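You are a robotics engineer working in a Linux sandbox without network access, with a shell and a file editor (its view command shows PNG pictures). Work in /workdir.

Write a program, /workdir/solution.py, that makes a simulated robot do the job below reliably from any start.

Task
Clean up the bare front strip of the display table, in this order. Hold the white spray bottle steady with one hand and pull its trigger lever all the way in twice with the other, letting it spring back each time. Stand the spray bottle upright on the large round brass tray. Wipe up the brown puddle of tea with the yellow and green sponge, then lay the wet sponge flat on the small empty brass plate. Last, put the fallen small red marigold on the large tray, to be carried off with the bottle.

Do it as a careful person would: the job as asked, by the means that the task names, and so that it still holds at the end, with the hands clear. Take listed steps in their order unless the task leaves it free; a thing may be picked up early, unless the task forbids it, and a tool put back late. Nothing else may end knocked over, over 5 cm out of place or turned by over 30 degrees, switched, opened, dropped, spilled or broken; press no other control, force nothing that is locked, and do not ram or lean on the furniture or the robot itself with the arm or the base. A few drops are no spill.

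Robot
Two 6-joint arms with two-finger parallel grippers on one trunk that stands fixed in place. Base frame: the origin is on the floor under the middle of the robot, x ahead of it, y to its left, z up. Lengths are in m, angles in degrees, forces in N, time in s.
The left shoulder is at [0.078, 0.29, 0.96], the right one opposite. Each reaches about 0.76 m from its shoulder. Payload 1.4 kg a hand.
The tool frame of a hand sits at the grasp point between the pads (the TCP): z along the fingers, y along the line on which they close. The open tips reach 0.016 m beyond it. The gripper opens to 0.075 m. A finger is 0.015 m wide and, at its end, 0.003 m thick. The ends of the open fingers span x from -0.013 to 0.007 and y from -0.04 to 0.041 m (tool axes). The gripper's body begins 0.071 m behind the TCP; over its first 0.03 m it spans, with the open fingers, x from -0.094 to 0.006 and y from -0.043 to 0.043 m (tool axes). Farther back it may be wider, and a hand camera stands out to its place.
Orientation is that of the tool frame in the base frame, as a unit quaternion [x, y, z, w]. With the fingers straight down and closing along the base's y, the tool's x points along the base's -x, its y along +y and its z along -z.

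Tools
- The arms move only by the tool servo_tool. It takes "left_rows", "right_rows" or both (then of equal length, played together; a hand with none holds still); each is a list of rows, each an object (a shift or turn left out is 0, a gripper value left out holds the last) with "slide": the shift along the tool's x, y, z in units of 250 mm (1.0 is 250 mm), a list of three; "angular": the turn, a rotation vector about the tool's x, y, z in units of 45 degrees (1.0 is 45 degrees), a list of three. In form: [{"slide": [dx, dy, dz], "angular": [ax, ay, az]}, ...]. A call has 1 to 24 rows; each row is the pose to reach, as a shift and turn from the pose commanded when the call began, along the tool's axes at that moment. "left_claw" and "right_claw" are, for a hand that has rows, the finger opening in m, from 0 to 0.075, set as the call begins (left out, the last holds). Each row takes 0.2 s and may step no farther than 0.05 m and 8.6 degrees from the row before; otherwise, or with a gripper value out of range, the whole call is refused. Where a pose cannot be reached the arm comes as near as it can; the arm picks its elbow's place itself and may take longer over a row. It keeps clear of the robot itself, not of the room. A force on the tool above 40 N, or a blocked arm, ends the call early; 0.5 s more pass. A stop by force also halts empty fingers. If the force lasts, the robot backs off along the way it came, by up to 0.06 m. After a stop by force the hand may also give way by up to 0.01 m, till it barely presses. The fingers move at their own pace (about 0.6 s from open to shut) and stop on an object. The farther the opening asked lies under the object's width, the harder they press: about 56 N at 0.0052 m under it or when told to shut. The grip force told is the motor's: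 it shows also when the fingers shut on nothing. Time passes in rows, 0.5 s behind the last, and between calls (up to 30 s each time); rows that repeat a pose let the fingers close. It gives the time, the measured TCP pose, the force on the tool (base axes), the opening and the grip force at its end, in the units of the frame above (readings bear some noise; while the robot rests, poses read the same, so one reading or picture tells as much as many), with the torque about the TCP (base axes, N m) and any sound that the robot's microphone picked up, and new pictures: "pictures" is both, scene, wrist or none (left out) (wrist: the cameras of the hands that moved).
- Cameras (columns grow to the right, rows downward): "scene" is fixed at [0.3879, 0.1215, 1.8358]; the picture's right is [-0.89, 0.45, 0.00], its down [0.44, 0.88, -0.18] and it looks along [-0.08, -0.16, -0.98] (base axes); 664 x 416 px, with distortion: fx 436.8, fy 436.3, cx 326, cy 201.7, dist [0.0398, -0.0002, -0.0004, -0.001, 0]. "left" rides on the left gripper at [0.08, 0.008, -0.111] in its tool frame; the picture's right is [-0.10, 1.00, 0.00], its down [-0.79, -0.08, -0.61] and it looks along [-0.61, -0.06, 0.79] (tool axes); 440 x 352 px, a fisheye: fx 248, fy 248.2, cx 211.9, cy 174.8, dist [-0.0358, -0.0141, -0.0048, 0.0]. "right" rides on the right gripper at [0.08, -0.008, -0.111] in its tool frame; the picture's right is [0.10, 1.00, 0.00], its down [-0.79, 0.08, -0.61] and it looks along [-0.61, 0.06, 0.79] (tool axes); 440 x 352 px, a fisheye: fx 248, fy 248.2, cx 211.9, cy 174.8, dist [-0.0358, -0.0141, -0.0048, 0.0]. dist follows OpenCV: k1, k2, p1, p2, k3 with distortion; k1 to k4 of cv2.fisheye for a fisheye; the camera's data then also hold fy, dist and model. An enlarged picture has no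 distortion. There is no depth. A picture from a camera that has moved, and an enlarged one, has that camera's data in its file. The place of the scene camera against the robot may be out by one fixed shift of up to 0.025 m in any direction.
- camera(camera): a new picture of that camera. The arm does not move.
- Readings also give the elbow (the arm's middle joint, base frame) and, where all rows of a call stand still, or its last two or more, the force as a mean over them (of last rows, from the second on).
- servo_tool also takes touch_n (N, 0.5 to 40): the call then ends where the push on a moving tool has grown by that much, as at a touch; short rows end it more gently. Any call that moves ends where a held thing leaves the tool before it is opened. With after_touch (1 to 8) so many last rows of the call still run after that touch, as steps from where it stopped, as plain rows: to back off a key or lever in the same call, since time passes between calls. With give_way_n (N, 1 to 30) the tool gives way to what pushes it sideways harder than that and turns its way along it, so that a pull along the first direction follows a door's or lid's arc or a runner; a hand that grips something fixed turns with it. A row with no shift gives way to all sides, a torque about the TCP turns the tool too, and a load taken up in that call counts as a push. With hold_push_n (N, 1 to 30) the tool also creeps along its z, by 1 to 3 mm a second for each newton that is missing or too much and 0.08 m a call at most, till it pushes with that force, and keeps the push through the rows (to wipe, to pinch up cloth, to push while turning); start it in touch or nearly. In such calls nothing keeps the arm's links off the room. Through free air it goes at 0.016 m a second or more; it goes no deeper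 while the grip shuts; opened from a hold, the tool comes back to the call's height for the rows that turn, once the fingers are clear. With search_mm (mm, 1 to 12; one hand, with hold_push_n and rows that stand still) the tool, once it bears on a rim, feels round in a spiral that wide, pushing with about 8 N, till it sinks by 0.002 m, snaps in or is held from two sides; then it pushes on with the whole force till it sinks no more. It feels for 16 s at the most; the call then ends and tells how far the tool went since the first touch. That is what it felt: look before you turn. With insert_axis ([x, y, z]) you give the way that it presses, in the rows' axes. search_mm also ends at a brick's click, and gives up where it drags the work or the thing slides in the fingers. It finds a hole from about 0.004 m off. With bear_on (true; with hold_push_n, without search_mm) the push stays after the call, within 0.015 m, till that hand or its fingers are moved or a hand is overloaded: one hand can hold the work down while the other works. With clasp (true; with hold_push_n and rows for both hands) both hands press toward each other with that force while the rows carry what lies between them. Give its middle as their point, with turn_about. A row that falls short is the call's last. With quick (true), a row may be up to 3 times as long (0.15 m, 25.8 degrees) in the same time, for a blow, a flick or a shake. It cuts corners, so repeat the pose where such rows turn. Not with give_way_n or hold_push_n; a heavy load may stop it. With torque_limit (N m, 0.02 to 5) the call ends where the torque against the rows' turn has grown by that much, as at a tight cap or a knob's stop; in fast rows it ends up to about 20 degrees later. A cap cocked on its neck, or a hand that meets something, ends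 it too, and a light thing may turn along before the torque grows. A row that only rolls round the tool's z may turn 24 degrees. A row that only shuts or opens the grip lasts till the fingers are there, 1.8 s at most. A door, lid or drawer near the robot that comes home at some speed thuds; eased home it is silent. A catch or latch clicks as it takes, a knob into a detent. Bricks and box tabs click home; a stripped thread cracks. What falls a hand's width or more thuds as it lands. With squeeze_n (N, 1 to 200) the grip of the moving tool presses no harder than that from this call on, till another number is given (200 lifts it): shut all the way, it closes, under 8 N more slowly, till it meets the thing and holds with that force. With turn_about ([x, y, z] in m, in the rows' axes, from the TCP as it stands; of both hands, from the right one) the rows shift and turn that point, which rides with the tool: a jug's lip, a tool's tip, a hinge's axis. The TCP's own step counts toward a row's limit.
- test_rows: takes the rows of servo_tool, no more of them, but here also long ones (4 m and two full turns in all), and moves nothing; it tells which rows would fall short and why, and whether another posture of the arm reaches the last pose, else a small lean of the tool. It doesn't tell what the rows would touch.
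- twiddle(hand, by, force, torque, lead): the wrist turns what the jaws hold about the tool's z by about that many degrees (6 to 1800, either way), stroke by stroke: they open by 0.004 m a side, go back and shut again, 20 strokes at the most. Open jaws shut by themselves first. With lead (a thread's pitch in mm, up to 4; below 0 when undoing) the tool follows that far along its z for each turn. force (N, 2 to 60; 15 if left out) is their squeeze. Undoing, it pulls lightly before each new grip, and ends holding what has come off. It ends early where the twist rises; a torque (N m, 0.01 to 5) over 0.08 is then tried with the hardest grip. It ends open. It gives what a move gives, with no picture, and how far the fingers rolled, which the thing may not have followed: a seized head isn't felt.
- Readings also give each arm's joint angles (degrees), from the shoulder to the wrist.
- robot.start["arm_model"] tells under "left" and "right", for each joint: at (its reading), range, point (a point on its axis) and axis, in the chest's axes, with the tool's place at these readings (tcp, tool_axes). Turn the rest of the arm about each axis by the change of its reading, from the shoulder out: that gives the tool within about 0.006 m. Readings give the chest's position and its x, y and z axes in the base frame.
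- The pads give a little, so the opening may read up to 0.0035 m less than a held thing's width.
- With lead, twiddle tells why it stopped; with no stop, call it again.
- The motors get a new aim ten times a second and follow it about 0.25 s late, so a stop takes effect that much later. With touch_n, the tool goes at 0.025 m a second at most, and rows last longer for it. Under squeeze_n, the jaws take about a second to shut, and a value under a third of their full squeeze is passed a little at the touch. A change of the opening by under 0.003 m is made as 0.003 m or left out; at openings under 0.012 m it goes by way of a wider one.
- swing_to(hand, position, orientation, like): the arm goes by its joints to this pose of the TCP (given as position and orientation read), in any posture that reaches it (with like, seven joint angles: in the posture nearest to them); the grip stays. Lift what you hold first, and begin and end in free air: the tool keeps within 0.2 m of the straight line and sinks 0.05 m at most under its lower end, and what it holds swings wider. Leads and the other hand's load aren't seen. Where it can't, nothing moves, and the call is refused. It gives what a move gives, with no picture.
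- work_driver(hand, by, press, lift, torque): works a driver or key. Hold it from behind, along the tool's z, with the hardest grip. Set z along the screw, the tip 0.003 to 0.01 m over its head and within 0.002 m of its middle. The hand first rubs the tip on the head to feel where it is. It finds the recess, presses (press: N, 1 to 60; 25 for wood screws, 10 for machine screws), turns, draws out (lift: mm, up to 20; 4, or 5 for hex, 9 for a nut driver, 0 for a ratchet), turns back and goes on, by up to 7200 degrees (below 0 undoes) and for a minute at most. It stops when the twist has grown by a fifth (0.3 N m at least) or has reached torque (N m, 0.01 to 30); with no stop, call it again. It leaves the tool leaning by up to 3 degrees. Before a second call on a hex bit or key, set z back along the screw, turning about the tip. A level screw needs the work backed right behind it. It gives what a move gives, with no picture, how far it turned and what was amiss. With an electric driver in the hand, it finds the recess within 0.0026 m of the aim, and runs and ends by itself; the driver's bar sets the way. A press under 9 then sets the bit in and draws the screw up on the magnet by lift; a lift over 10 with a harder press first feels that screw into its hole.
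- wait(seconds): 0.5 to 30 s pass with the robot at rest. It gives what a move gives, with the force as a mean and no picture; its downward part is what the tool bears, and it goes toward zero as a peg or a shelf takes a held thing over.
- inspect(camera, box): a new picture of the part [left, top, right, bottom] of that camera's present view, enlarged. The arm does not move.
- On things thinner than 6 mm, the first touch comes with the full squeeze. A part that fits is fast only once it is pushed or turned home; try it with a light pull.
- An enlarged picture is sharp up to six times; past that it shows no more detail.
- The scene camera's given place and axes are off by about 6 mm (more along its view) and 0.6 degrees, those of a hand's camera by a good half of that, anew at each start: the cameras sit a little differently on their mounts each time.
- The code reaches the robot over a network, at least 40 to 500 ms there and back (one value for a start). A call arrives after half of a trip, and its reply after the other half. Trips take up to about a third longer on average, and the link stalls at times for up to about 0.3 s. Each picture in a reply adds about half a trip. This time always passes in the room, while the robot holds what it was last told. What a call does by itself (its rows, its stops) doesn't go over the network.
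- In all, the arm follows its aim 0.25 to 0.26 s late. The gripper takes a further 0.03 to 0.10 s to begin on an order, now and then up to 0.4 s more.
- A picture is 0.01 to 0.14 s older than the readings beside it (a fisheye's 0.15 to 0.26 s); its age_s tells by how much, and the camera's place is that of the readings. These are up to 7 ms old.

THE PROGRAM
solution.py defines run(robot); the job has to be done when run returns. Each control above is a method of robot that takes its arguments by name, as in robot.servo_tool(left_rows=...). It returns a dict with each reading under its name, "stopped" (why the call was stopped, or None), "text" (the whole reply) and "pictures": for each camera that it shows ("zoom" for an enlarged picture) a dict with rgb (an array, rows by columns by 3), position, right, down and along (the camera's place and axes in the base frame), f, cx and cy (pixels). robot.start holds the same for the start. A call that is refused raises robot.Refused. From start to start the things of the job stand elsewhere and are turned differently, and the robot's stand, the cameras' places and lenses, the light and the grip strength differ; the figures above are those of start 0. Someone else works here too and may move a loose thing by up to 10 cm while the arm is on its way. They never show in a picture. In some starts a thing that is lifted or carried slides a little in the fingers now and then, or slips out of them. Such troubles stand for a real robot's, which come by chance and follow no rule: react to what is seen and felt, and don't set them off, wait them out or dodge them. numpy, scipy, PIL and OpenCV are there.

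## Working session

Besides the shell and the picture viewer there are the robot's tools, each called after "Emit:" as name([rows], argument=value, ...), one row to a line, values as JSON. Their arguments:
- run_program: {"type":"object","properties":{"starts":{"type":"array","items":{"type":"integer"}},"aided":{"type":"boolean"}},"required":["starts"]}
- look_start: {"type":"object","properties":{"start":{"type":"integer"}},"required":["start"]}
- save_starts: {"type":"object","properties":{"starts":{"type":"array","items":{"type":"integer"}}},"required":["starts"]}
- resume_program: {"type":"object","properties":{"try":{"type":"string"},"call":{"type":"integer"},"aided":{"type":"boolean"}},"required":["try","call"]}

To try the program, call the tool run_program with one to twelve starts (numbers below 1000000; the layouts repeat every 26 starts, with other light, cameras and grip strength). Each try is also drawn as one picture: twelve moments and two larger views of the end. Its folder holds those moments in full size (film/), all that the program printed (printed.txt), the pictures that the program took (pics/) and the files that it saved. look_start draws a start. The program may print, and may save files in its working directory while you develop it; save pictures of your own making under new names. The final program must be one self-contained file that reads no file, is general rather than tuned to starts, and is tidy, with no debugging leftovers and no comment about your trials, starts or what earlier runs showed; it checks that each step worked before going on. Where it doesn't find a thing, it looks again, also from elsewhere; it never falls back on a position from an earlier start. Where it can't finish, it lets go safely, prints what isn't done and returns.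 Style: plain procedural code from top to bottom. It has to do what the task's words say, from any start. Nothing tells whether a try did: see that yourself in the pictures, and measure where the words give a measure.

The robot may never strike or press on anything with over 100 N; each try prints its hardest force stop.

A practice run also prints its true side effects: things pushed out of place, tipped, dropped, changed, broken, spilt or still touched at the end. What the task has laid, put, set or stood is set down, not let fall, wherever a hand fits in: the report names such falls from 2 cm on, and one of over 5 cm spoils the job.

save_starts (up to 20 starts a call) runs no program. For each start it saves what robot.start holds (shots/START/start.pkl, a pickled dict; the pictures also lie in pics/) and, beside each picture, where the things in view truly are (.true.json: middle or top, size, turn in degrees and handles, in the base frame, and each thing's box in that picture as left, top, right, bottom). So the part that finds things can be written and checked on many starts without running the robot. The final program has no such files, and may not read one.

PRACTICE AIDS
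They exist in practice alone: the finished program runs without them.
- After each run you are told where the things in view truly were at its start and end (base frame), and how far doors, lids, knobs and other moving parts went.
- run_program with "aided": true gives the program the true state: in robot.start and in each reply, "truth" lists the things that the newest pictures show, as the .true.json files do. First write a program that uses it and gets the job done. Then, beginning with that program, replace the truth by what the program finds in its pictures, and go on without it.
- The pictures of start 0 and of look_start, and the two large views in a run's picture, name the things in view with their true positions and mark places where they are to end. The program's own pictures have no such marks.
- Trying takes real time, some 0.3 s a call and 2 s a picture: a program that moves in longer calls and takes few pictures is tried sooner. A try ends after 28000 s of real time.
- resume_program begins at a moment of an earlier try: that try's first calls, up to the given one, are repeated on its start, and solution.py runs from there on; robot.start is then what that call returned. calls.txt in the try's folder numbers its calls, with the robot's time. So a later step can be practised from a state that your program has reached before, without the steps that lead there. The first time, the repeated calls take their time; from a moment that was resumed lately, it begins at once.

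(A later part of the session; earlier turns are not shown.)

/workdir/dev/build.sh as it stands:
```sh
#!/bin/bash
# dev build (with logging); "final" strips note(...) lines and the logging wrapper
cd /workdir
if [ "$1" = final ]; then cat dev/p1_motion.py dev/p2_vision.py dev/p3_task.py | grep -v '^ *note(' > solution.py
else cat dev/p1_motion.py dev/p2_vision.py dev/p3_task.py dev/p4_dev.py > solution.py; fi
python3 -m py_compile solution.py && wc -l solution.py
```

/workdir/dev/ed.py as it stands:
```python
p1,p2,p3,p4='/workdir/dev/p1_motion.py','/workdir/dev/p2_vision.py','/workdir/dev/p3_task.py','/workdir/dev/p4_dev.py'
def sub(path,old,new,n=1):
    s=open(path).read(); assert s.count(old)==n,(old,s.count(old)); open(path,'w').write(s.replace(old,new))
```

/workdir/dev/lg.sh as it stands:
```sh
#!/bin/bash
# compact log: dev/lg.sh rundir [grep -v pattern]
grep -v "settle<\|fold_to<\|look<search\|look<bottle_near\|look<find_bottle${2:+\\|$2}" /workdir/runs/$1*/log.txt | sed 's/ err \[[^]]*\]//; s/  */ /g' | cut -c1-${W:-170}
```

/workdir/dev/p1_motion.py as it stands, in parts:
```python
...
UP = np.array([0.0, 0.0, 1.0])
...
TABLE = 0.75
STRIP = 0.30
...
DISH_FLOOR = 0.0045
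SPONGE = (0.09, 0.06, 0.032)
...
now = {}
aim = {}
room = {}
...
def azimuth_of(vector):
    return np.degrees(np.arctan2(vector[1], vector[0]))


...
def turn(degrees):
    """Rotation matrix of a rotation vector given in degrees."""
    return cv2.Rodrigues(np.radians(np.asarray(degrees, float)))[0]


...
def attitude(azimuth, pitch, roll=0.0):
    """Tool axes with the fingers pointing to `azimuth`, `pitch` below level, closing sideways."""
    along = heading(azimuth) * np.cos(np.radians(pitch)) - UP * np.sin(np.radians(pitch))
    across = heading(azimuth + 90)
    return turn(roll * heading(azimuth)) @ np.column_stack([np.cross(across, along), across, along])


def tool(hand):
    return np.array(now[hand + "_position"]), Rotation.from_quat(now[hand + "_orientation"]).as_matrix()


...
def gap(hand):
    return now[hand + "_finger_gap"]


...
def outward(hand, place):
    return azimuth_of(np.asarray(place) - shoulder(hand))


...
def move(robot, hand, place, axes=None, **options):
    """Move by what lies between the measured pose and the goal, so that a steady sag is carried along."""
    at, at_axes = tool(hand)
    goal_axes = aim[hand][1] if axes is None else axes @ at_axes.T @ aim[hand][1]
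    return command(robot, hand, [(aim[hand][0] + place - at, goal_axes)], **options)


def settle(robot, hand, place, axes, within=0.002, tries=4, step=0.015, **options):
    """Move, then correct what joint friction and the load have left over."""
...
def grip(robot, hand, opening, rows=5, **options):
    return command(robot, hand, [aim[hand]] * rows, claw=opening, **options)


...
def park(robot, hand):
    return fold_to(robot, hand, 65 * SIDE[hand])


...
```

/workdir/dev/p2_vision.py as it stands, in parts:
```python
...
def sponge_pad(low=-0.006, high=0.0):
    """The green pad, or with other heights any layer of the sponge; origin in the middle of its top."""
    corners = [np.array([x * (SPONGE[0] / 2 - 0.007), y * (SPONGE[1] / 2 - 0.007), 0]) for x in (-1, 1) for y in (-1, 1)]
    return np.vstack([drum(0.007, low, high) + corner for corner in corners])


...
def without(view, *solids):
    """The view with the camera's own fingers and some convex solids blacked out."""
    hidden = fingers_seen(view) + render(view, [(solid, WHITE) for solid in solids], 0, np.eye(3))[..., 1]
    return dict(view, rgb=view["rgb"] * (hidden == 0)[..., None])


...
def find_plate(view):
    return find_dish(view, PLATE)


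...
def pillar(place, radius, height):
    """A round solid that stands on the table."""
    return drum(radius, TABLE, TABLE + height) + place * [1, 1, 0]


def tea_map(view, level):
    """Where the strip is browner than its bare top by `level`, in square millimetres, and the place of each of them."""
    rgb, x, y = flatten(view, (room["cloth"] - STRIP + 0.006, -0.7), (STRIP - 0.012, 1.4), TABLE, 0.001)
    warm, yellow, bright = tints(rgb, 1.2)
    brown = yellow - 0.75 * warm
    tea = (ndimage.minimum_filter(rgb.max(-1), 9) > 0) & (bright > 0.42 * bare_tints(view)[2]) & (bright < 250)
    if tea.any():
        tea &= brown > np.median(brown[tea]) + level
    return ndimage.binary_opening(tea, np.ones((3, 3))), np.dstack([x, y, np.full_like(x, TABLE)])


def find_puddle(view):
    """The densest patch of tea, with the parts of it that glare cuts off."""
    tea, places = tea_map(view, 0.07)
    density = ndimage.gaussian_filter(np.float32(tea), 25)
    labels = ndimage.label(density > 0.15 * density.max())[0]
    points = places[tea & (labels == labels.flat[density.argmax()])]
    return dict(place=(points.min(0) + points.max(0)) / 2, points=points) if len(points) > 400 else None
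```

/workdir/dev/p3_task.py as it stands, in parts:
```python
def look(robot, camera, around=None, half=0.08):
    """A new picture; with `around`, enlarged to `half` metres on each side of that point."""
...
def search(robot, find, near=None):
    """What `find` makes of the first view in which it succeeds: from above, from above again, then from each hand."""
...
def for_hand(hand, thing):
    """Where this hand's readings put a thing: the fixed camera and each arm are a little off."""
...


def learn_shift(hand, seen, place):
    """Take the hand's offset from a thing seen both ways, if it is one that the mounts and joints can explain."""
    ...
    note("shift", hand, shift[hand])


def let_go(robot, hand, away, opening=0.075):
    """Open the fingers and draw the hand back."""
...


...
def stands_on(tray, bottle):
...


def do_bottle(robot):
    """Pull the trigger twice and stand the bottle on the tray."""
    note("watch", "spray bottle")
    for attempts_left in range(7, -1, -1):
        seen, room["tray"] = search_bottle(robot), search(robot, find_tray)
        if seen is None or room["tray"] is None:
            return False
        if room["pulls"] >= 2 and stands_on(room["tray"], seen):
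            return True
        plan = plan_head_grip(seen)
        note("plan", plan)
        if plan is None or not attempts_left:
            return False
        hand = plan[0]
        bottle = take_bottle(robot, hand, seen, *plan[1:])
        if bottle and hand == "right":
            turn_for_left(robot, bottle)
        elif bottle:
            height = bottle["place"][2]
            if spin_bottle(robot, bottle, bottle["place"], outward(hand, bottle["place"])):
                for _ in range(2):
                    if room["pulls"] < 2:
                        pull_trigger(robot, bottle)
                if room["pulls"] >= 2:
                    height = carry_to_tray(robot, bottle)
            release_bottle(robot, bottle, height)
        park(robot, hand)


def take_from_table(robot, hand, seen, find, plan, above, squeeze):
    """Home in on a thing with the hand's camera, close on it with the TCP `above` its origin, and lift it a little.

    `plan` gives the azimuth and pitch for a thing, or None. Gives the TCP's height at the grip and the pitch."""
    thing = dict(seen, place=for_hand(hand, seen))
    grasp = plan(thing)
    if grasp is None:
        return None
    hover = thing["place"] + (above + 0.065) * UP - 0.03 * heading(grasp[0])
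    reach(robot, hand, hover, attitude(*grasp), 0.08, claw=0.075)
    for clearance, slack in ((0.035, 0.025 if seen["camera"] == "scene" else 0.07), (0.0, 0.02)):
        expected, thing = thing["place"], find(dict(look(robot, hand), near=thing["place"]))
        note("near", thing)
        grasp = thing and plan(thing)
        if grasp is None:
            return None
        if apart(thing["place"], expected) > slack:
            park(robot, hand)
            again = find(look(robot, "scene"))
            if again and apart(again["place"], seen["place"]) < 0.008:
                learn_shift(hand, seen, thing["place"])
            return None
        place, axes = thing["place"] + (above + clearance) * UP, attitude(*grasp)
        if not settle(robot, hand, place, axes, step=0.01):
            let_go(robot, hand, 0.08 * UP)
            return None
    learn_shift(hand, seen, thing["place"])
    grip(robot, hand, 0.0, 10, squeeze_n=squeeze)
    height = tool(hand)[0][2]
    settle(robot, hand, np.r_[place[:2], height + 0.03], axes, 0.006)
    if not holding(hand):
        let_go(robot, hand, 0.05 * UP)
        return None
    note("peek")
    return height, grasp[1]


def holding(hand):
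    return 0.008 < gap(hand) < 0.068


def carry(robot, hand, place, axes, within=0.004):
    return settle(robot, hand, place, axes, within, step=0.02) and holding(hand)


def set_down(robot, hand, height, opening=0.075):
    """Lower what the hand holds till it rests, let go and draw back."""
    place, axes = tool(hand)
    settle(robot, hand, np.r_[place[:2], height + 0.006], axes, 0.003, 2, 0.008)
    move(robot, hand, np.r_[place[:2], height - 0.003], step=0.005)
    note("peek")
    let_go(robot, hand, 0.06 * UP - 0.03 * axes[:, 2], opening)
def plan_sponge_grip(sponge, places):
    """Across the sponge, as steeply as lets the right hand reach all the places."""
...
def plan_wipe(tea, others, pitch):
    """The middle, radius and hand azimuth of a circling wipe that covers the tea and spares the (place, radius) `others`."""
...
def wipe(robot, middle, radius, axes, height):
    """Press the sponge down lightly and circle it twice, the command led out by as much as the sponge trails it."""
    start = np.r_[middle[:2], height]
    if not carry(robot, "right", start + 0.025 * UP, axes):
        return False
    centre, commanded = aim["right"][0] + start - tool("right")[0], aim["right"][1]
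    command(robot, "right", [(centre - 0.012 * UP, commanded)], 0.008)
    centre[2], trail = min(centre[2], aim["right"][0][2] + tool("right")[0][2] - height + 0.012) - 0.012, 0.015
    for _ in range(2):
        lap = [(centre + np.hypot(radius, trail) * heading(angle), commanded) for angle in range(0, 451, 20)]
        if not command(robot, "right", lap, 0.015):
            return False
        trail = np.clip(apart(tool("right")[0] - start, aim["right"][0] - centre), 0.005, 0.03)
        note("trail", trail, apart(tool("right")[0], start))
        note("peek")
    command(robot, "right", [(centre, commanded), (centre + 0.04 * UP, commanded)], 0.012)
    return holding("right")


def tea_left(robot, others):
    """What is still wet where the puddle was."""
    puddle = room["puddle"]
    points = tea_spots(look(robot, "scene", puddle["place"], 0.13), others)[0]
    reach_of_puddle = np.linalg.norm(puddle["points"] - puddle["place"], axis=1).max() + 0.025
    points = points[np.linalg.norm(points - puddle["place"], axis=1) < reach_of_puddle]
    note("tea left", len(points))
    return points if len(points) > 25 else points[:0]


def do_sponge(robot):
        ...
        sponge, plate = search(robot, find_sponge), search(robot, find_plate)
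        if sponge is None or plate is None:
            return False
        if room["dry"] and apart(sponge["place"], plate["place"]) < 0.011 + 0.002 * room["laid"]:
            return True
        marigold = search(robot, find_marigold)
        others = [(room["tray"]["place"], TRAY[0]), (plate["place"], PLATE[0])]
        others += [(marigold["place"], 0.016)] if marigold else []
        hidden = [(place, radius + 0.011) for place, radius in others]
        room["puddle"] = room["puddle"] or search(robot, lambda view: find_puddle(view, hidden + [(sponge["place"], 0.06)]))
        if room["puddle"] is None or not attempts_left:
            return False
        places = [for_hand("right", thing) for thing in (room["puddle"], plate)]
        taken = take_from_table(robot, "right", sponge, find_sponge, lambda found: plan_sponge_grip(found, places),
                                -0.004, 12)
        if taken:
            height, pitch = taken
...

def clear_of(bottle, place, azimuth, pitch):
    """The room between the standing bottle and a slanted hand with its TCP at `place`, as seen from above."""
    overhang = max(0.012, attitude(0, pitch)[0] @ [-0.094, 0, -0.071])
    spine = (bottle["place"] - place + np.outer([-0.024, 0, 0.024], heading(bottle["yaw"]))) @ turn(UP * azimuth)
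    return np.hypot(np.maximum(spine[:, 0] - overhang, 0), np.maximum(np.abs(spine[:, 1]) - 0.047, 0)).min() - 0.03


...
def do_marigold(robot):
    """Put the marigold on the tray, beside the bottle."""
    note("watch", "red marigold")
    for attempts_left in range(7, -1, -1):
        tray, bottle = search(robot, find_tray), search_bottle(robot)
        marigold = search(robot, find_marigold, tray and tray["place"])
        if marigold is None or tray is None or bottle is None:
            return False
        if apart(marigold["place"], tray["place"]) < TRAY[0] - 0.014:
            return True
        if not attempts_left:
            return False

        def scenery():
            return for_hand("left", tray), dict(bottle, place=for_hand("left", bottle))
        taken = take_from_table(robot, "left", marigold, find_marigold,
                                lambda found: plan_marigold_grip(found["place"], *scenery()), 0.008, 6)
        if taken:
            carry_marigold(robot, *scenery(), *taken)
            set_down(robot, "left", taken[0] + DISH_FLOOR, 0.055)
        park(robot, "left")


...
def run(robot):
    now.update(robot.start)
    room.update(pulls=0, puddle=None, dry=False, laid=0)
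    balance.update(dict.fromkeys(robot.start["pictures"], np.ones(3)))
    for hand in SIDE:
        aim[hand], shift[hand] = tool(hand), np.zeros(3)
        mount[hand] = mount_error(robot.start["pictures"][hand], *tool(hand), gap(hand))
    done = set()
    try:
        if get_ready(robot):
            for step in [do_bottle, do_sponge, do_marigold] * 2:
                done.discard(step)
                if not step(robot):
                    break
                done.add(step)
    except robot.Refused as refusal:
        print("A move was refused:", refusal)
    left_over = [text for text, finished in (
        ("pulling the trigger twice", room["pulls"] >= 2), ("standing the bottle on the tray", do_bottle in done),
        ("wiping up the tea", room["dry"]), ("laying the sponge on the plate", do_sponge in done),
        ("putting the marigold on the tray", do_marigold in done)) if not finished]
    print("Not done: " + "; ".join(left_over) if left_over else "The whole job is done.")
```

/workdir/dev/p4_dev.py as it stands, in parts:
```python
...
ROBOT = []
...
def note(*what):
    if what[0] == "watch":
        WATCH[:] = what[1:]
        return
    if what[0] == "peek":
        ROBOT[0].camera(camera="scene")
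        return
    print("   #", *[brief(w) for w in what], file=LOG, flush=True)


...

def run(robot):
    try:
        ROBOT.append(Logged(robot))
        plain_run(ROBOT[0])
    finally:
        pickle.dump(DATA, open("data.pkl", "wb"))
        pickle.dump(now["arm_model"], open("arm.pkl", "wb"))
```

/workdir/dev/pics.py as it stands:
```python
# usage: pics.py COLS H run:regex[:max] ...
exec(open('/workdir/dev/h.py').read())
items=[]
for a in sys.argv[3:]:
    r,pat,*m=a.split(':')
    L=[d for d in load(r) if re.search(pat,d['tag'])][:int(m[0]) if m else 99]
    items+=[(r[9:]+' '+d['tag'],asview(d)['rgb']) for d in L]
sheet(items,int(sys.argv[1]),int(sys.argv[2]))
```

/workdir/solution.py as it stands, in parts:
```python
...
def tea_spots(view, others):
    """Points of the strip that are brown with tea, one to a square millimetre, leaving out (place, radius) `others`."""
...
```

View /workdir/dev/v.png

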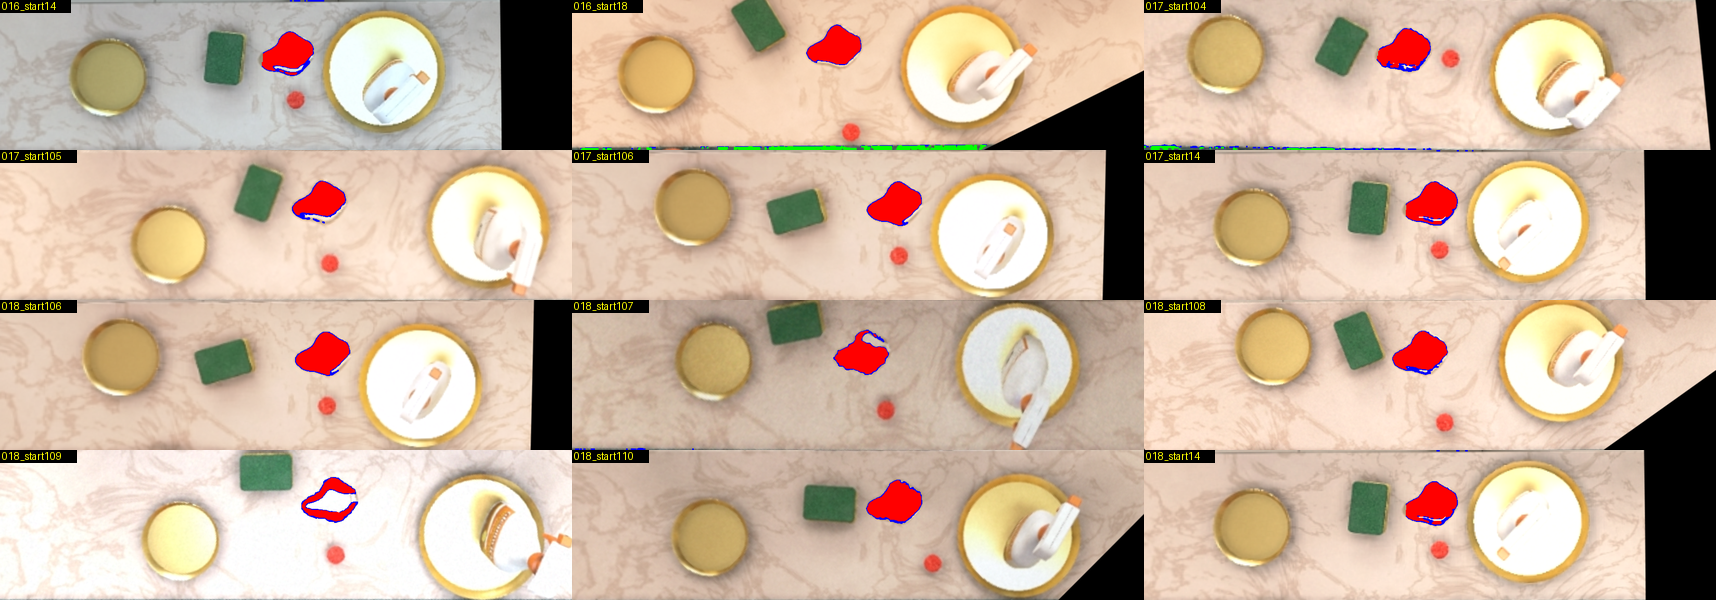

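```bash
cd /workdir && python3 - <<'EOF'
exec(open('/workdir/dev/ed.py').read())
sub(p2,'(STRIP - 0.012, 1.4)','(STRIP - 0.026, 1.4)')
sub(p3,'''def take_from_table(robot, hand, seen, find, plan, above, squeeze):''','''def take_from_table(robot, hand, seen, find, plan, above, opening, squeeze):''')
sub(p3,'''    for clearance, slack in ((0.035, 0.025 if seen["camera"] == "scene" else 0.07), (0.0, 0.02)):
''','''    for clearances, slack in (([0.04], 0.025 if seen["camera"] == "scene" else 0.07), ([0.028, 0.015, 0.0], 0.02)):
''')
sub(p3,'''        place, axes = thing["place"] + (above + clearance) * UP, attitude(*grasp)
        if not settle(robot, hand, place, axes, step=0.01):
            let_go(robot, hand, 0.08 * UP)
            return None
    learn_shift(hand, seen, thing["place"])
    grip(robot, hand, 0.0, 10, squeeze_n=squeeze)
''','''        place, axes = thing["place"] + above * UP, attitude(*grasp)
        if not all(settle(robot, hand, place + clearance * UP, axes, 0.0025, 3, 0.01) for clearance in clearances):
            let_go(robot, hand, 0.08 * UP)
            return None
    learn_shift(hand, seen, thing["place"])
    note("peek", hand)
    grip(robot, hand, opening, 10, squeeze_n=squeeze)
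''')
sub(p3,'''    if not holding(hand):
        let_go(robot, hand, 0.05 * UP)
        return None
    note("peek")
    return height, grasp[1]


def holding(hand):
    return 0.008 < gap(hand) < 0.068


def carry(robot, hand, place, axes, within=0.004):
    return settle(robot, hand, place, axes, within, step=0.02) and holding(hand)


def set_down(robot, hand, height, opening=0.075):
    """Lower what the hand holds till it rests, let go and draw back."""
    place, axes = tool(hand)
    settle(robot, hand, np.r_[place[:2], height + 0.006], axes, 0.003, 2, 0.008)
    move(robot, hand, np.r_[place[:2], height - 0.003], step=0.005)
''','''    if not holding(robot, hand):
        let_go(robot, hand, 0.05 * UP)
        return None
    note("peek", hand)
    return height, grasp[1]


def holding(robot, hand):
    if now[hand + "_grip_force"] < 1.5:
        grip(robot, hand, None, 2)
    return gap(hand) > 0.008 and now[hand + "_grip_force"] >= 1.5


def carry(robot, hand, place, axes, within=0.004):
    return settle(robot, hand, place, axes, within, step=0.02) and holding(robot, hand)


def set_down(robot, hand, height, opening=0.075):
    """Lower what the hand holds till it rests, let go and draw back."""
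    place, axes = tool(hand)
    if holding(robot, hand):
        settle(robot, hand, np.r_[place[:2], height + 0.006], axes, 0.003, 2, 0.008)
        move(robot, hand, np.r_[place[:2], height - 0.003], step=0.005)
''')
sub(p3,'''    return holding("right")


def tea_left(robot, others):
    """What is still wet where the puddle was."""
    puddle = room["puddle"]
    points = tea_spots(look(robot, "scene", puddle["place"], 0.13), others)[0]
    reach_of_puddle = np.linalg.norm(puddle["points"] - puddle["place"], axis=1).max() + 0.025
    points = points[np.linalg.norm(points - puddle["place"], axis=1) < reach_of_puddle]
    note("tea left", len(points))
    return points if len(points) > 25 else points[:0]
''','''    return holding(robot, "right")


def tea_left(robot, solids):
    """What is still wet where the puddle was."""
    puddle = room["puddle"]
    tea, places = tea_map(without(look(robot, "scene", puddle["place"], 0.13), *solids), 0.045)
    span = np.linalg.norm(puddle["points"] - puddle["place"], axis=1).max() + 0.025
    return places[tea & (np.linalg.norm(places - puddle["place"], axis=-1) < span)]


def wipe_dry(robot, others, solids, pitch, height, aside):
    """Wipe, hold the sponge `aside` to see what is left, and wipe that, till no more than drops remain."""
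    tea = room["puddle"]["points"]
    for drops in (25, 50, 100, 150, 200, 200):
        middle, radius, azimuth = plan_wipe(tea, others, pitch)
        note("wipe", middle, radius, azimuth)
        middle = for_hand("right", dict(room["puddle"], place=middle))
        if not (wipe(robot, middle, radius, attitude(azimuth, pitch), height) and carry(robot, "right", *aside, 0.008)):
            return False
        tea = tea_left(robot, solids)
        note("tea left", len(tea))
        if len(tea) < drops:
            return True
    return False


def centre_on_plate(robot, place, axes):
    """Bring the held sponge over the middle of the plate as the hand's own camera sees it."""
    held = sponge_pad(-0.034, 0.016) * [1.15, 1.2, 1] @ turn(UP * azimuth_of(axes[:, 2])).T
    for _ in range(2):
        near = find_plate(dict(without(look(robot, "right"), held + tool("right")[0]), near=place))
        note("plate near", near)
        if near is None or not carry(robot, "right", np.r_[near["place"][:2], place[2] - 0.007], axes, 0.003):
            break
''')
s=open(p3).read()
i=s.index('        hidden = [(place, radius + 0.011)');j=s.index('def clear_of(')
s=s[:i]+'''        solids = [pillar(place, radius + 0.008, 0.03) for place, radius in others]
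        solids += [pillar(room["bottle"]["place"], 0.065, 0.28), pillar(plate["place"], 0.06, 0.08)]
        room["puddle"] = room["puddle"] or search(
            robot, lambda view: find_puddle(without(view, pillar(sponge["place"], 0.06, 0.034), *solids)))
        if room["puddle"] is None or not attempts_left:
            return False
        places = [for_hand("right", thing) for thing in (room["puddle"], plate)]
        taken = take_from_table(robot, "right", sponge, find_sponge, lambda found: plan_sponge_grip(found, places),
                                -0.009, SPONGE[1] - 0.01, 200)
        if taken:
            height, pitch = taken
            over_plate = np.r_[for_hand("right", plate)[:2], height + 0.035], attitude(outward("right", plate["place"]), pitch)
            room["dry"] = room["dry"] or wipe_dry(robot, others, solids, pitch, height, over_plate)
            if holding(robot, "right") and carry(robot, "right", *over_plate, 0.008):
                centre_on_plate(robot, *over_plate)
            set_down(robot, "right", height + DISH_FLOOR)
            room["laid"] += 1
        park(robot, "right")


'''+s[j:]
open(p3,'w').write(s)
sub(p3,'0.008, 6)\n        if taken:\n            carry_marigold','0.008, 0.0, 6)\n        if taken:\n            carry_marigold')
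sub(p3,'''        if room["pulls"] >= 2 and stands_on(room["tray"], seen):
            return True
''','''        if room["pulls"] >= 2 and stands_on(room["tray"], seen):
            room["bottle"] = seen
            return True
''')
sub(p3,'''def run(robot):
''','''def stand_down(robot):
    """Lower whatever a hand still holds till it touches, let go and draw the arms in."""
    for hand in ("right", "left"):
        aim[hand] = tool(hand)
        if holding(robot, hand) and (hand == "left" or tool(hand)[0][2] < TABLE + 0.1):
            move(robot, hand, tool(hand)[0] - 0.04 * UP, step=0.005, touch_n=10)
        let_go(robot, hand, -0.1 * tool(hand)[1][:, 2])
        park(robot, hand)


def run(robot):
''')
sub(p3,'''    except robot.Refused as refusal:
        print("A move was refused:", refusal)
''','''    except (robot.Refused, ValueError, cv2.error) as error:
        print("Stopped early:", error)
        stand_down(robot)
''')
sub(p4,'''        ROBOT[0].camera(camera="scene")
''','''        ROBOT[0].camera(camera=what[1] if len(what) > 1 else "scene")
''')
EOF
dev/build.sh
```

```text
1327 solution.py
```

Emit:
run_program(starts=[14,106,109,111,112,113], aided=true)

```text
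start 14: the program ran to its end; ended at 290 s after 183 calls; force stops 0; side effects: none; picture: runs/021_start14/film.png
truly, at the start (base frame, m): spray bottle middle [0.527, -0.079, 0.885], turned 78.0 degrees; spray bottle trigger middle [0.52, -0.114, 0.975], turned to -0.0 degrees (shut 0.0, open 20.0); large brass tray middle [0.433, 0.204, 0.76], turned 90.0 degrees; sponge middle [0.405, -0.093, 0.766]; empty brass plate middle [0.441, -0.314, 0.758], turned 148.0 degrees; red marigold middle [0.485, 0.038, 0.762], turned -52.0 degrees
truly, at the end (base frame, m): spray bottle middle [0.427, 0.188, 0.889], turned 132.0 degrees; large brass tray middle [0.433, 0.204, 0.76], turned 90.0 degrees; sponge middle [0.447, -0.315, 0.77]; empty brass plate middle [0.441, -0.314, 0.758], turned 148.0 degrees; red marigold middle [0.375, 0.143, 0.766], turned -9.0 degrees
truly, parts that move: spray bottle trigger turns from 0 (shut) to 20 (open) degrees: -0 at the start, -0 to 20 on the way, -0 at the end; blue-frocked doll rider turns from -70 (shut) to 70 (open) degrees: -0 at the start, -0 to -0 on the way, -0 at the end; rose-frocked doll rider turns from -70 (shut) to 70 (open) degrees: -0 at the start, -0 to -0 on the way, -0 at the end; umbrella ride canopy turns from 0 (shut) to 360 (open) degrees: -0 at the start, -0 to -0 on the way, -0 at the end; black-hatted doll rider turns from -70 (shut) to 70 (open) degrees: 0 at the start, 0 to 0 on the way, 0 at the end; floral-frocked doll rider turns from -70 (shut) to 70 (open) degrees: -0 at the start, -0 to -0 on the way, -0 at the end; canopy tassel turns from -60 (shut) to 60 (open) degrees: 0 at the start, 0 to 0 on the way, 0 at the end; canopy tassel turns from -60 (shut) to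 60 (open) degrees: 0 at the start, 0 to 0 on the way, 0 at the end
The whole job is done.

start 106: the program ran to its end; ended at 218 s after 165 calls; force stops 0; side effects: none; picture: runs/021_start106/film.png
truly, at the start (base frame, m): spray bottle middle [0.563, -0.089, 0.885], turned -89.0 degrees; spray bottle trigger middle [0.563, -0.053, 0.975], turned to -0.0 degrees (shut 0.0, open 20.0); large brass tray middle [0.508, 0.255, 0.76], turned -93.0 degrees; sponge middle [0.462, -0.109, 0.766]; empty brass plate middle [0.453, -0.306, 0.758], turned -73.0 degrees; red marigold middle [0.546, 0.08, 0.762], turned -132.0 degrees; yellow sari doll middle [0.695, 0.051, 0.841], turned 90.0 degrees
truly, at the end (base frame, m): spray bottle middle [0.509, 0.266, 0.889], turned -34.0 degrees; large brass tray middle [0.508, 0.255, 0.76], turned -93.0 degrees; sponge middle [0.452, -0.306, 0.77]; empty brass plate middle [0.453, -0.306, 0.758], turned -73.0 degrees; red marigold middle [0.471, 0.175, 0.766], turned -44.0 degrees
truly, parts that move: spray bottle trigger turns from 0 (shut) to 20 (open) degrees: -0 at the start, -0 to 20 on the way, -0 at the end; rose-frocked doll rider turns from -70 (shut) to 70 (open) degrees: -0 at the start, -0 to -0 on the way, -0 at the end; blue-frocked doll rider turns from -70 (shut) to 70 (open) degrees: -0 at the start, -0 to -0 on the way, -0 at the end; umbrella ride canopy turns from 0 (shut) to 360 (open) degrees: -0 at the start, -0 to -0 on the way, -0 at the end; canopy tassel turns from -60 (shut) to 60 (open) degrees: 0 at the start, 0 to 0 on the way, 0 at the end; canopy tassel turns from -60 (shut) to 60 (open) degrees: 0 at the start, 0 to 0 on the way, 0 at the end; canopy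 tassel turns from -60 (shut) to 60 (open) degrees: 0 at the start, 0 to 0 on the way, 0 at the end; swing switch turns from 0 (shut) to 24 (open) degrees: -0 at the start, -0 to -0 on the way, -0 at the end
The whole job is done.

start 109: the program ran to its end; ended at 244 s after 179 calls; force stops 0; side effects: none; picture: runs/021_start109/film.png
truly, at the start (base frame, m): spray bottle middle [0.525, -0.03, 0.885], turned -78.0 degrees; spray bottle trigger middle [0.518, 0.006, 0.975], turned to -0.0 degrees (shut 0.0, open 20.0); large brass tray middle [0.464, 0.348, 0.76], turned 98.0 degrees; sponge middle [0.344, -0.047, 0.766]; empty brass plate middle [0.472, -0.207, 0.758], turned -112.0 degrees; red marigold middle [0.498, 0.08, 0.762], turned 121.0 degrees; yellow sari doll middle [0.662, 0.051, 0.841], turned 90.0 degrees; carousel switch middle [0.674, -0.429, 0.802], turned to -0.0 degrees (shut 0.0, open 24.0); umbrella switch middle [0.674, -0.382, 0.802], turned to -0.0 degrees (shut 0.0, open 24.0); lights switch middle [0.675, -0.476, 0.802], turned to 24.0 degrees (shut 0.0, open 24.0); swing switch middle [0.674, -0.335, 0.802], turned to -0.0 degrees (shut 0.0, open 24.0)
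truly, at the end (base frame, m): spray bottle middle [0.458, 0.371, 0.889], turned -21.0 degrees; spray bottle trigger middle [0.423, 0.384, 0.979], turned to -0.0 degrees (shut 0.0, open 20.0); large brass tray middle [0.464, 0.348, 0.76], turned 98.0 degrees; sponge middle [0.476, -0.208, 0.77]; empty brass plate middle [0.472, -0.207, 0.758], turned -112.0 degrees; red marigold middle [0.443, 0.285, 0.766], turned -142.0 degrees
truly, parts that move: spray bottle trigger turns from 0 (shut) to 20 (open) degrees: -0 at the start, -0 to 20 on the way, -0 at the end; carousel switch turns from 0 (shut) to 24 (open) degrees: -0 at the start, -0 to -0 on the way, -0 at the end; umbrella switch turns from 0 (shut) to 24 (open) degrees: -0 at the start, -0 to -0 on the way, -0 at the end; lights switch turns from 0 (shut) to 24 (open) degrees: 24 at the start, 24 to 24 on the way, 24 at the end; swing switch turns from 0 (shut) to 24 (open) degrees: -0 at the start, -0 to -0 on the way, -0 at the end; blue-frocked doll rider turns from -70 (shut) to 70 (open) degrees: -0 at the start, -0 to -0 on the way, -0 at the end; rose-frocked doll rider turns from -70 (shut) to 70 (open) degrees: -0 at the start, -0 to -0 on the way, -0 at the end; umbrella ride canopy turns from 0 (shut) to 360 (open) degrees: -0 at the start, -0 to -0 on the way, -0 at the end
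The whole job is done.

start 111: the program ran to its end; ended at 238 s after 165 calls; force stops 0; side effects: none; picture: runs/021_start111/film.png
truly, at the start (base frame, m): spray bottle middle [0.585, -0.014, 0.885], turned -160.0 degrees; spray bottle trigger middle [0.62, -0.002, 0.975], turned to -0.0 degrees (shut 0.0, open 20.0); large brass tray middle [0.489, 0.353, 0.76], turned -178.0 degrees; sponge middle [0.402, -0.05, 0.766]; empty brass plate middle [0.494, -0.235, 0.758], turned -177.0 degrees; red marigold middle [0.591, 0.116, 0.762], turned -50.0 degrees
truly, at the end (base frame, m): spray bottle middle [0.53, 0.371, 0.889], turned 157.0 degrees; spray bottle trigger middle [0.563, 0.356, 0.979], turned to -0.0 degrees (shut 0.0, open 20.0); large brass tray middle [0.491, 0.352, 0.76], turned -177.0 degrees; sponge middle [0.499, -0.231, 0.77]; empty brass plate middle [0.494, -0.235, 0.758], turned -177.0 degrees; red marigold middle [0.47, 0.293, 0.766], turned 26.0 degrees
truly, parts that move: spray bottle trigger turns from 0 (shut) to 20 (open) degrees: -0 at the start, -0 to 20 on the way, -0 at the end; swing switch turns from 0 (shut) to 24 (open) degrees: -0 at the start, -0 to -0 on the way, -0 at the end; rose-frocked doll rider turns from -70 (shut) to 70 (open) degrees: -0 at the start, -0 to -0 on the way, -0 at the end; umbrella switch turns from 0 (shut) to 24 (open) degrees: -0 at the start, -0 to -0 on the way, -0 at the end; canopy tassel turns from -60 (shut) to 60 (open) degrees: 0 at the start, 0 to 0 on the way, 0 at the end; canopy tassel turns from -60 (shut) to 60 (open) degrees: 0 at the start, 0 to 0 on the way, 0 at the end; blue-frocked doll rider turns from -70 (shut) to 70 (open) degrees: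 -0 at the start, -0 to -0 on the way, -0 at the end; canopy tassel turns from -60 (shut) to 60 (open) degrees: 0 at the start, 0 to 0 on the way, 0 at the end
The whole job is done.

start 112: the program ran to its end; ended at 188 s after 163 calls; force stops 0; side effects: none; picture: runs/021_start112/film.png
truly, at the start (base frame, m): spray bottle middle [0.491, -0.059, 0.885], turned -162.0 degrees; spray bottle trigger middle [0.526, -0.048, 0.975], turned to -0.0 degrees (shut 0.0, open 20.0); large brass tray middle [0.472, 0.261, 0.76], turned -86.0 degrees; sponge middle [0.344, -0.056, 0.766]; empty brass plate middle [0.368, -0.281, 0.758], turned 166.0 degrees; red marigold middle [0.552, 0.07, 0.762], turned -179.0 degrees; yellow sari doll middle [0.648, 0.051, 0.841], turned 90.0 degrees
truly, at the end (base frame, m): spray bottle middle [0.487, 0.292, 0.889], turned 146.0 degrees; spray bottle trigger middle [0.517, 0.272, 0.979], turned to -0.0 degrees (shut 0.0, open 20.0); large brass tray middle [0.472, 0.261, 0.76], turned -86.0 degrees; sponge middle [0.372, -0.28, 0.77]; empty brass plate middle [0.368, -0.281, 0.758], turned 166.0 degrees; red marigold middle [0.461, 0.193, 0.766], turned -107.0 degrees
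truly, parts that move: spray bottle trigger turns from 0 (shut) to 20 (open) degrees: -0 at the start, -0 to 20 on the way, -0 at the end; swing switch turns from 0 (shut) to 24 (open) degrees: -0 at the start, -0 to -0 on the way, -0 at the end; umbrella switch turns from 0 (shut) to 24 (open) degrees: -0 at the start, -0 to -0 on the way, -0 at the end; rose-frocked doll rider turns from -70 (shut) to 70 (open) degrees: -0 at the start, -0 to -0 on the way, -0 at the end; blue-frocked doll rider turns from -70 (shut) to 70 (open) degrees: -0 at the start, -0 to -0 on the way, -0 at the end; blonde doll's right arm turns from 0 (shut) to 130 (open) degrees: 61.5 at the start, 61.5 to 61.5 on the way, 61.5 at the end; umbrella ride canopy turns from 0 (shut) to 360 (open) degrees: -0 at the start, -0 to -0 on the way, -0 at the end; blonde doll's left arm turns from 0 (shut) to 130 (open) degrees: 6 at the start, 6 to 6 on the way, 6 at the end
The whole job is done.

start 113: the program ran to its end; ended at 226 s after 184 calls; force stops 0; side effects: none; picture: runs/021_start113/film.png
truly, at the start (base frame, m): spray bottle middle [0.625, -0.103, 0.885], turned 27.0 degrees; spray bottle trigger middle [0.592, -0.12, 0.975], turned to -0.0 degrees (shut 0.0, open 20.0); large brass tray middle [0.507, 0.299, 0.76], turned 114.0 degrees; sponge middle [0.47, -0.1, 0.766]; empty brass plate middle [0.584, -0.272, 0.758], turned 13.0 degrees; red marigold middle [0.628, 0.009, 0.762], turned 48.0 degrees
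truly, at the end (base frame, m): spray bottle middle [0.515, 0.324, 0.889], turned -32.0 degrees; large brass tray middle [0.507, 0.299, 0.76], turned 114.0 degrees; sponge middle [0.586, -0.275, 0.77]; empty brass plate middle [0.584, -0.272, 0.758], turned 13.0 degrees; red marigold middle [0.479, 0.226, 0.766], turned 130.0 degrees
truly, parts that move: spray bottle trigger turns from 0 (shut) to 20 (open) degrees: -0 at the start, -0 to 20 on the way, -0 at the end; swing switch turns from 0 (shut) to 24 (open) degrees: -0 at the start, -0 to -0 on the way, -0 at the end; umbrella switch turns from 0 (shut) to 24 (open) degrees: -0 at the start, -0 to -0 on the way, -0 at the end; carousel switch turns from 0 (shut) to 24 (open) degrees: -0 at the start, -0 to -0 on the way, -0 at the end; canopy tassel turns from -60 (shut) to 60 (open) degrees: 0 at the start, 0 to 0 on the way, 0 at the end; canopy tassel turns from -60 (shut) to 60 (open) degrees: 0 at the start, 0 to 0 on the way, 0 at the end; rose-frocked doll rider turns from -70 (shut) to 70 (open) degrees: -0 at the start, -0 to -0 on the way, -0 at the end; blue-frocked doll rider turns from -70 (shut) to 70 (open) degrees: -0 at the start, -0 to -0 on the way, -0 at the end
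The whole job is done.
```

```bash
cd /workdir && for s in 14 106 109 111 112 113; do echo "== $s"; grep -h "tea left\|# wipe\|# trail\|foot reach\|# plan\|STOP\|# lever" runs/021_start$s/log.txt | cut -c1-110 | tr -s ' ' | tr '\n' ';'; echo; done; python3 dev/pics.py 6 200 '021_start14:inspect scene tea_left' '021_start106:inspect scene tea_left' '021_start109:inspect scene tea_left' '021_start111:inspect scene tea_left' '021_start112:inspect scene tea_left' '021_start113:inspect scene tea_left'
```

```text
== 14
 # plan (left -95.08 15); # lever -10.43 (0.6155 0.3594); # lever -8.499 (0.5586 0.3429); # foot reach 0.05994; # wipe [ 0.401 -0.0085 0.75 ] 0.03 86.07; # trail 0.01511 0.02129; # trail 0.0148 0.02169; # tea left 66; # wipe [ 0.404 -0.0095 0.75 ] 0.02 23.5; # trail 0.01515 0.01391; # trail 0.01388 0.01491; # tea left 0; # foot reach 0.05911;
== 106
 # plan (left -82.81 15); # lever -6.472 (0.719 0.3704); # lever -6.318 (0.7337 0.3766); # foot reach 0.05729; # wipe [0.4585 0.064 0.75 ] 0.03 72.8; # trail 0.0212 0.04019; # trail 0.02566 0.04416; # tea left 0; # foot reach 0.05687;
== 109
 # plan (left -78.38 25); # lever -5.557 (0.784 0.3241); # lever -6.205 (0.7775 0.3174); # foot reach 0.07142; # wipe [0.4065 0.0805 0.75 ] 0.03 62.68; # trail 0.01747 0.03169; # trail 0.01833 0.03417; # tea left 0; # foot reach 0.07137;
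== 111
 # plan (left 19.76 15); # lever -1.753 (0.5474 0.2547); # lever -4.364 (0.5759 0.2654); # foot reach 0.09371; # wipe [0.467 0.067 0.75 ] 0.025 72.39; # trail 0.01737 0.03136; # trail 0.01738 0.03578; # tea left 0; # foot reach 0.09404;
== 112
 # plan (left 17.33 25); # lever -3.122 (0.672 0.4646); # lever -5.161 (0.683 0.45); # foot reach 0.08099;84 grip<take_from_table r n10 at [ 0.3406 -0.0559 0.7761] err [ 1.2 -0.1 -0.7] sag [1 2 5] az 14.3 p 69.8 r -; # wipe [0.3785 0.0675 0.75 ] 0.025 64.47; # trail 0.01602 0.02297; # trail 0.01616 0.02396; # tea left 0; # foot reach 0.08083;
== 113
 # plan (right 27.84 25); # plan (left -20.28 15); # lever -6.866 (0.6986 0.3852); # lever -6.904 (0.6579 0.3812); # foot reach 0.06911; # wipe [0.498 0.0055 0.75 ] 0.025 79.9; # trail 0.02834 0.002474; # trail 0.03 0.003504; # tea left 22; # foot reach 0.0691;
```

View /workdir/dev/v.png

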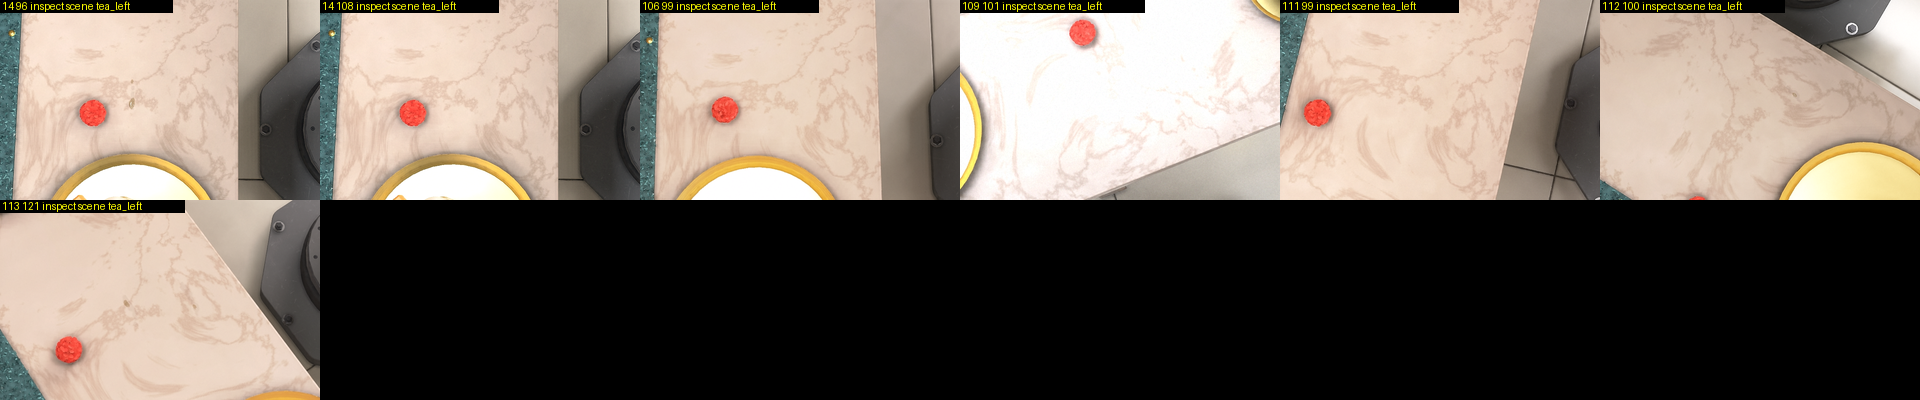

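```bash
cd /workdir && W=200 dev/lg.sh 021_start111 "candidate" | sed -n 1,48p; echo; grep -h STOP runs/021_start112/log.txt | cut -c1-400; echo; grep -h "wipe\|trail" runs/021_start113/log.txt | cut -c1-200
```

```text
 # search find_cloth scene {place=[0.666 0. 0.75 ]}
4 look<get_ready camera scene T:spray [0.585, -0.014, 0.885] y-160.0 t0 z0.75 trig -0.0
 # search <lambda> scene {place=[ 0.6044 -0.0184 0.969 ] yaw=19.76 lean=[-0. -0.] match=(0.8552 0.9661)}
 # search find_tray scene {place=[0.5063 0.3573 0.77 ] yaw=1.698e-06 lean=[ 0. -0.] match=0.8336}
 # plan (left 19.76 15)
11 look<take_bottle camera scene T:spray [0.585, -0.014, 0.885] y-160.0 t0 z0.75 trig -0.0
 # bottle_near left {place=[ 0.6028 -0.0084 0.9732] yaw=18.75 lean=[-1.5 -1.6] match=(0.8801 0.9169)}
 # bottle_near left {place=[ 0.5989 -0.0107 0.9738] yaw=20.54 lean=[-1.9 -1.2] match=(0.8922 0.9386)}
21 grip<take_bottle l n6 at [ 0.6072 -0.0083 1.0142] sag [-2 -2 5] az 19.7 p 15.2 r -2.2 F [-7.0, 5.6, -0.5] gap 0.0239 50.8
 # shift left [-0.0048 0.0074 0. ]
22 note<take_bottle camera scene T:spray [0.586, -0.015, 0.885] y-160.0 t0 z0.75 trig -0.0
23 lead_bottle<spin_bottle l n17 at [ 0.6088 -0.0161 1.017 ] sag [ 2 -1 3] az -29.2 p 14.4 r -1.1 F [4.0, -2.9, 2.4] gap 0.0239 51.3
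24 note<lead_bottle camera scene T:spray [0.589, 0.0, 0.885] y151.0 t1 z0.749 trig -0.0
 # bottle_near right {place=[0.5656 0.0056 0.9965] yaw=-26.79 lean=[ 9.8 -2.5] match=(0.8147 0.6146)}
 # bottle_near right {place=[0.5671 0.007 0.9953] yaw=-28.25 lean=[ 7.5 -1.8] match=(0.9021 0.6515)}
 # bottle_near right {place=[0.5684 0.0043 0.9937] yaw=-29.44 lean=[ 7.1 -1.3] match=(0.8767 0.5993)}
41 grip<pull_trigger r n8 at [ 0.5762 -0.0068 0.9676] sag [-3 0 0] az 61.2 p 0.4 r -1.5 F [-6.0, -2.8, 1.0] gap 0.0536 50.8 | heard: click
42 grip<pull_trigger r n6 at [ 0.581 -0.0099 0.9689] sag [ 2 -3 2] az 60.0 p 0.2 r -2.0 F [-4.0, -2.5, 0.6] gap 0.0745 0.0
43 look<lever_is_back camera right T:spray [0.589, 0.001, 0.885] y151.0 t1 z0.75 trig -0.0
 # lever -1.753 (0.5474 0.2547)
45 grip<pull_trigger r n8 at [ 0.5765 -0.006 0.9676] sag [-3 1 0] az 61.2 p 0.3 r -1.1 F [-4.9, -0.8, 3.0] gap 0.0536 50.6 | heard: click
46 grip<pull_trigger r n6 at [ 0.5808 -0.0096 0.9691] sag [ 2 -3 2] az 60.1 p 0.1 r -2.2 F [-4.9, -2.4, 0.0] gap 0.075 0.0
47 look<lever_is_back camera right T:spray [0.589, 0.001, 0.885] y151.0 t1 z0.75 trig -0.0
 # lever -4.364 (0.5759 0.2654)
49 grip<let_go r n5 at [ 0.5808 -0.0096 0.9691] sag [ 2 -3 2] az 60.1 p 0.1 r -2.2 F [-3.8, -2.7, 0.8] gap 0.075 0.0
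50 let_go<pull_trigger r n5 at [ 0.5309 -0.0907 0.9592] sag [ 2 3 -8] az 60.6 p 0.8 r -1.5 F [6.1, 1.1, -1.6] gap 0.075 0.0
52 look<carry_to_tray camera scene T:spray [0.589, 0.001, 0.885] y151.0 t1 z0.75 trig -0.0
 # goal [0.5065 0.3755 0.9797] -22.72
53 lead_bottle<carry_to_tray l n24 at [0.514 0.3705 1.0535] sag [-11 -2 -63] az -22.4 p 14.5 r -0.2 F [1.5, -0.9, -8.4] gap 0.0237 50.8
54 note<lead_bottle camera scene T:spray [0.503, 0.373, 0.91] y158.0 t6 z0.77 trig -0.0
55 look<carry_to_tray camera scene T:spray [0.503, 0.373, 0.91] y158.0 t6 z0.77 trig -0.0
 # tray again {place=[0.506 0.3539 0.77 ] yaw=4.479e-06 lean=[-0. -0.] match=0.7786}
56 lead_bottle<carry_to_tray l n20 at [0.5174 0.3694 1.0333] sag [ 4 -3 18] az -23.1 p 12.0 r 1.5 F [1.3, -0.2, 3.7] gap 0.0237 51.1
57 note<lead_bottle camera scene T:spray [0.512, 0.375, 0.893] y157.0 t7 z0.752 trig -0.0
 # release [ 0.5294 -3.4999 -0.0314] [0.5258 0.3749 0.7754]
58 release_bottle<do_bottle l n2 at [0.5332 0.367 1.0302] sag [ 0 -5 15] az -23.9 p 12.4 r 0.7 F [-3.7, -1.5, 1.8] gap 0.0239 50.7
59 note<release_bottle camera scene T:spray [0.519, 0.373, 0.891] y156.0 t4 z0.753 trig -0.0
 # release [-0.1108 -2.7672 -0.0083] [0.5383 0.3697 0.7721]
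60 grip<let_go l n5 at [0.5329 0.3671 1.0312] sag [ 0 -5 16] az -24.0 p 12.2 r 0.6 F [0.3, -0.2, 0.4] gap 0.075 0.0 | left hand out of reach, approached as far as the arm can: row 1 (row 1: the arm ca
61 grip<let_go l n4 at [0.5329 0.3671 1.0312] sag [ 0 -5 16] az -24.0 p 12.2 r 0.6 F [1.1, 0.1, 0.1] gap 0.075 0.0
62 let_go<release_bottle l n6 at [0.4358 0.4165 1.0074] sag [ 3 0 -8] az -23.8 p 12.2 r 0.5 F [4.9, 3.9, -0.2] gap 0.075 0.0
 # search <lambda> scene {place=[0.5442 0.3818 0.969 ] yaw=337.3 lean=[ 0. -0.] match=(0.8787 0.966)}
 # search find_tray scene {place=[0.5039 0.3556 0.77 ] yaw=-7.43e-06 lean=[0. 0.] match=0.7323}
 # foot reach 0.09371
 # search find_sponge scene {place=[ 0.42 -0.0551 0.782 ] yaw=43.39 lean=[ 0. -0.] match=0.9054}
 # search find_plate scene {place=[ 0.5147 -0.2434 0.766 ] yaw=4.42e-06 lean=[-0. -0.] match=0.9206}
 # search find_marigold scene {place=[0.6138 0.1161 0.762 ] yaw=-2.603e-06 lean=[-0. -0.] match=0.8249}
 # search <lambda> scene {place=[0.462 0.067 0.75 ] points=4559}

84 grip<take_from_table r n10 at [ 0.3406 -0.0559  0.7761] err [ 1.2 -0.1 -0.7] sag [1 2 5] az 14.3 p 69.8 r -0.1 F [0.8, 1.4, 2.2] gap 0.0494 5.7 STOP stopped in row 3 (right hand): the held thing left the tool; the commanded pose is now the measured one

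   # wipe [0.498  0.0055 0.75  ] 0.025 79.9
111 wipe<wipe_dry r n5 at [0.5067 0.0255 0.7708] err [ 3.4  3.  12.4] sag [ 6  2 21] az 79.5 p 59.6 r -0.6 F [-1.9, -2.2, 5.2] gap 0.051 5.7
112 wipe<wipe_dry r n24 at [0.5051 0.023  0.7716] err [ -6.7 -31.2   0.5] sag [ -1 -30  22] az 76.1 p 64.9 r 2.3 F [7.0, -1.8, 11.9] gap 0.0509 4.7
   # trail 0.02834 0.002474
113 note<wipe camera scene T:spong [0.503, 0.016, 0.767] yNone tNone z0
114 wipe<wipe_dry r n24 at [0.5059 0.0183 0.7721] err [-13.2  -7.9   1.5] sag [-14 -38  22] az 75.3 p 67.0 r 5.0 F [4.1, -2.7, 12.5] gap 0.0507 3.6
115 wipe<wipe_dry r n1 at [0.5043 0.0194 0.7716] err [10.4 -4.3 -1.2] sag [ -3 -42  22] az 74.9 p 67.5 r 2.7 F [6.2, -3.9, 11.0] gap 0.0509 4.7
   # trail 0.03 0.003504
116 note<wipe camera scene T:spong [0.503, 0.011, 0.768] yNone tNone z0
117 wipe<wipe_dry r n8 at [0.5002 0.0173 0.7784] err [  2.4  29.6 -37.7] sag [ -1  -7 -12] az 78.5 p 61.9 r 1.1 F [-3.4, -3.1, -1.8] gap 0.051 5.7
```

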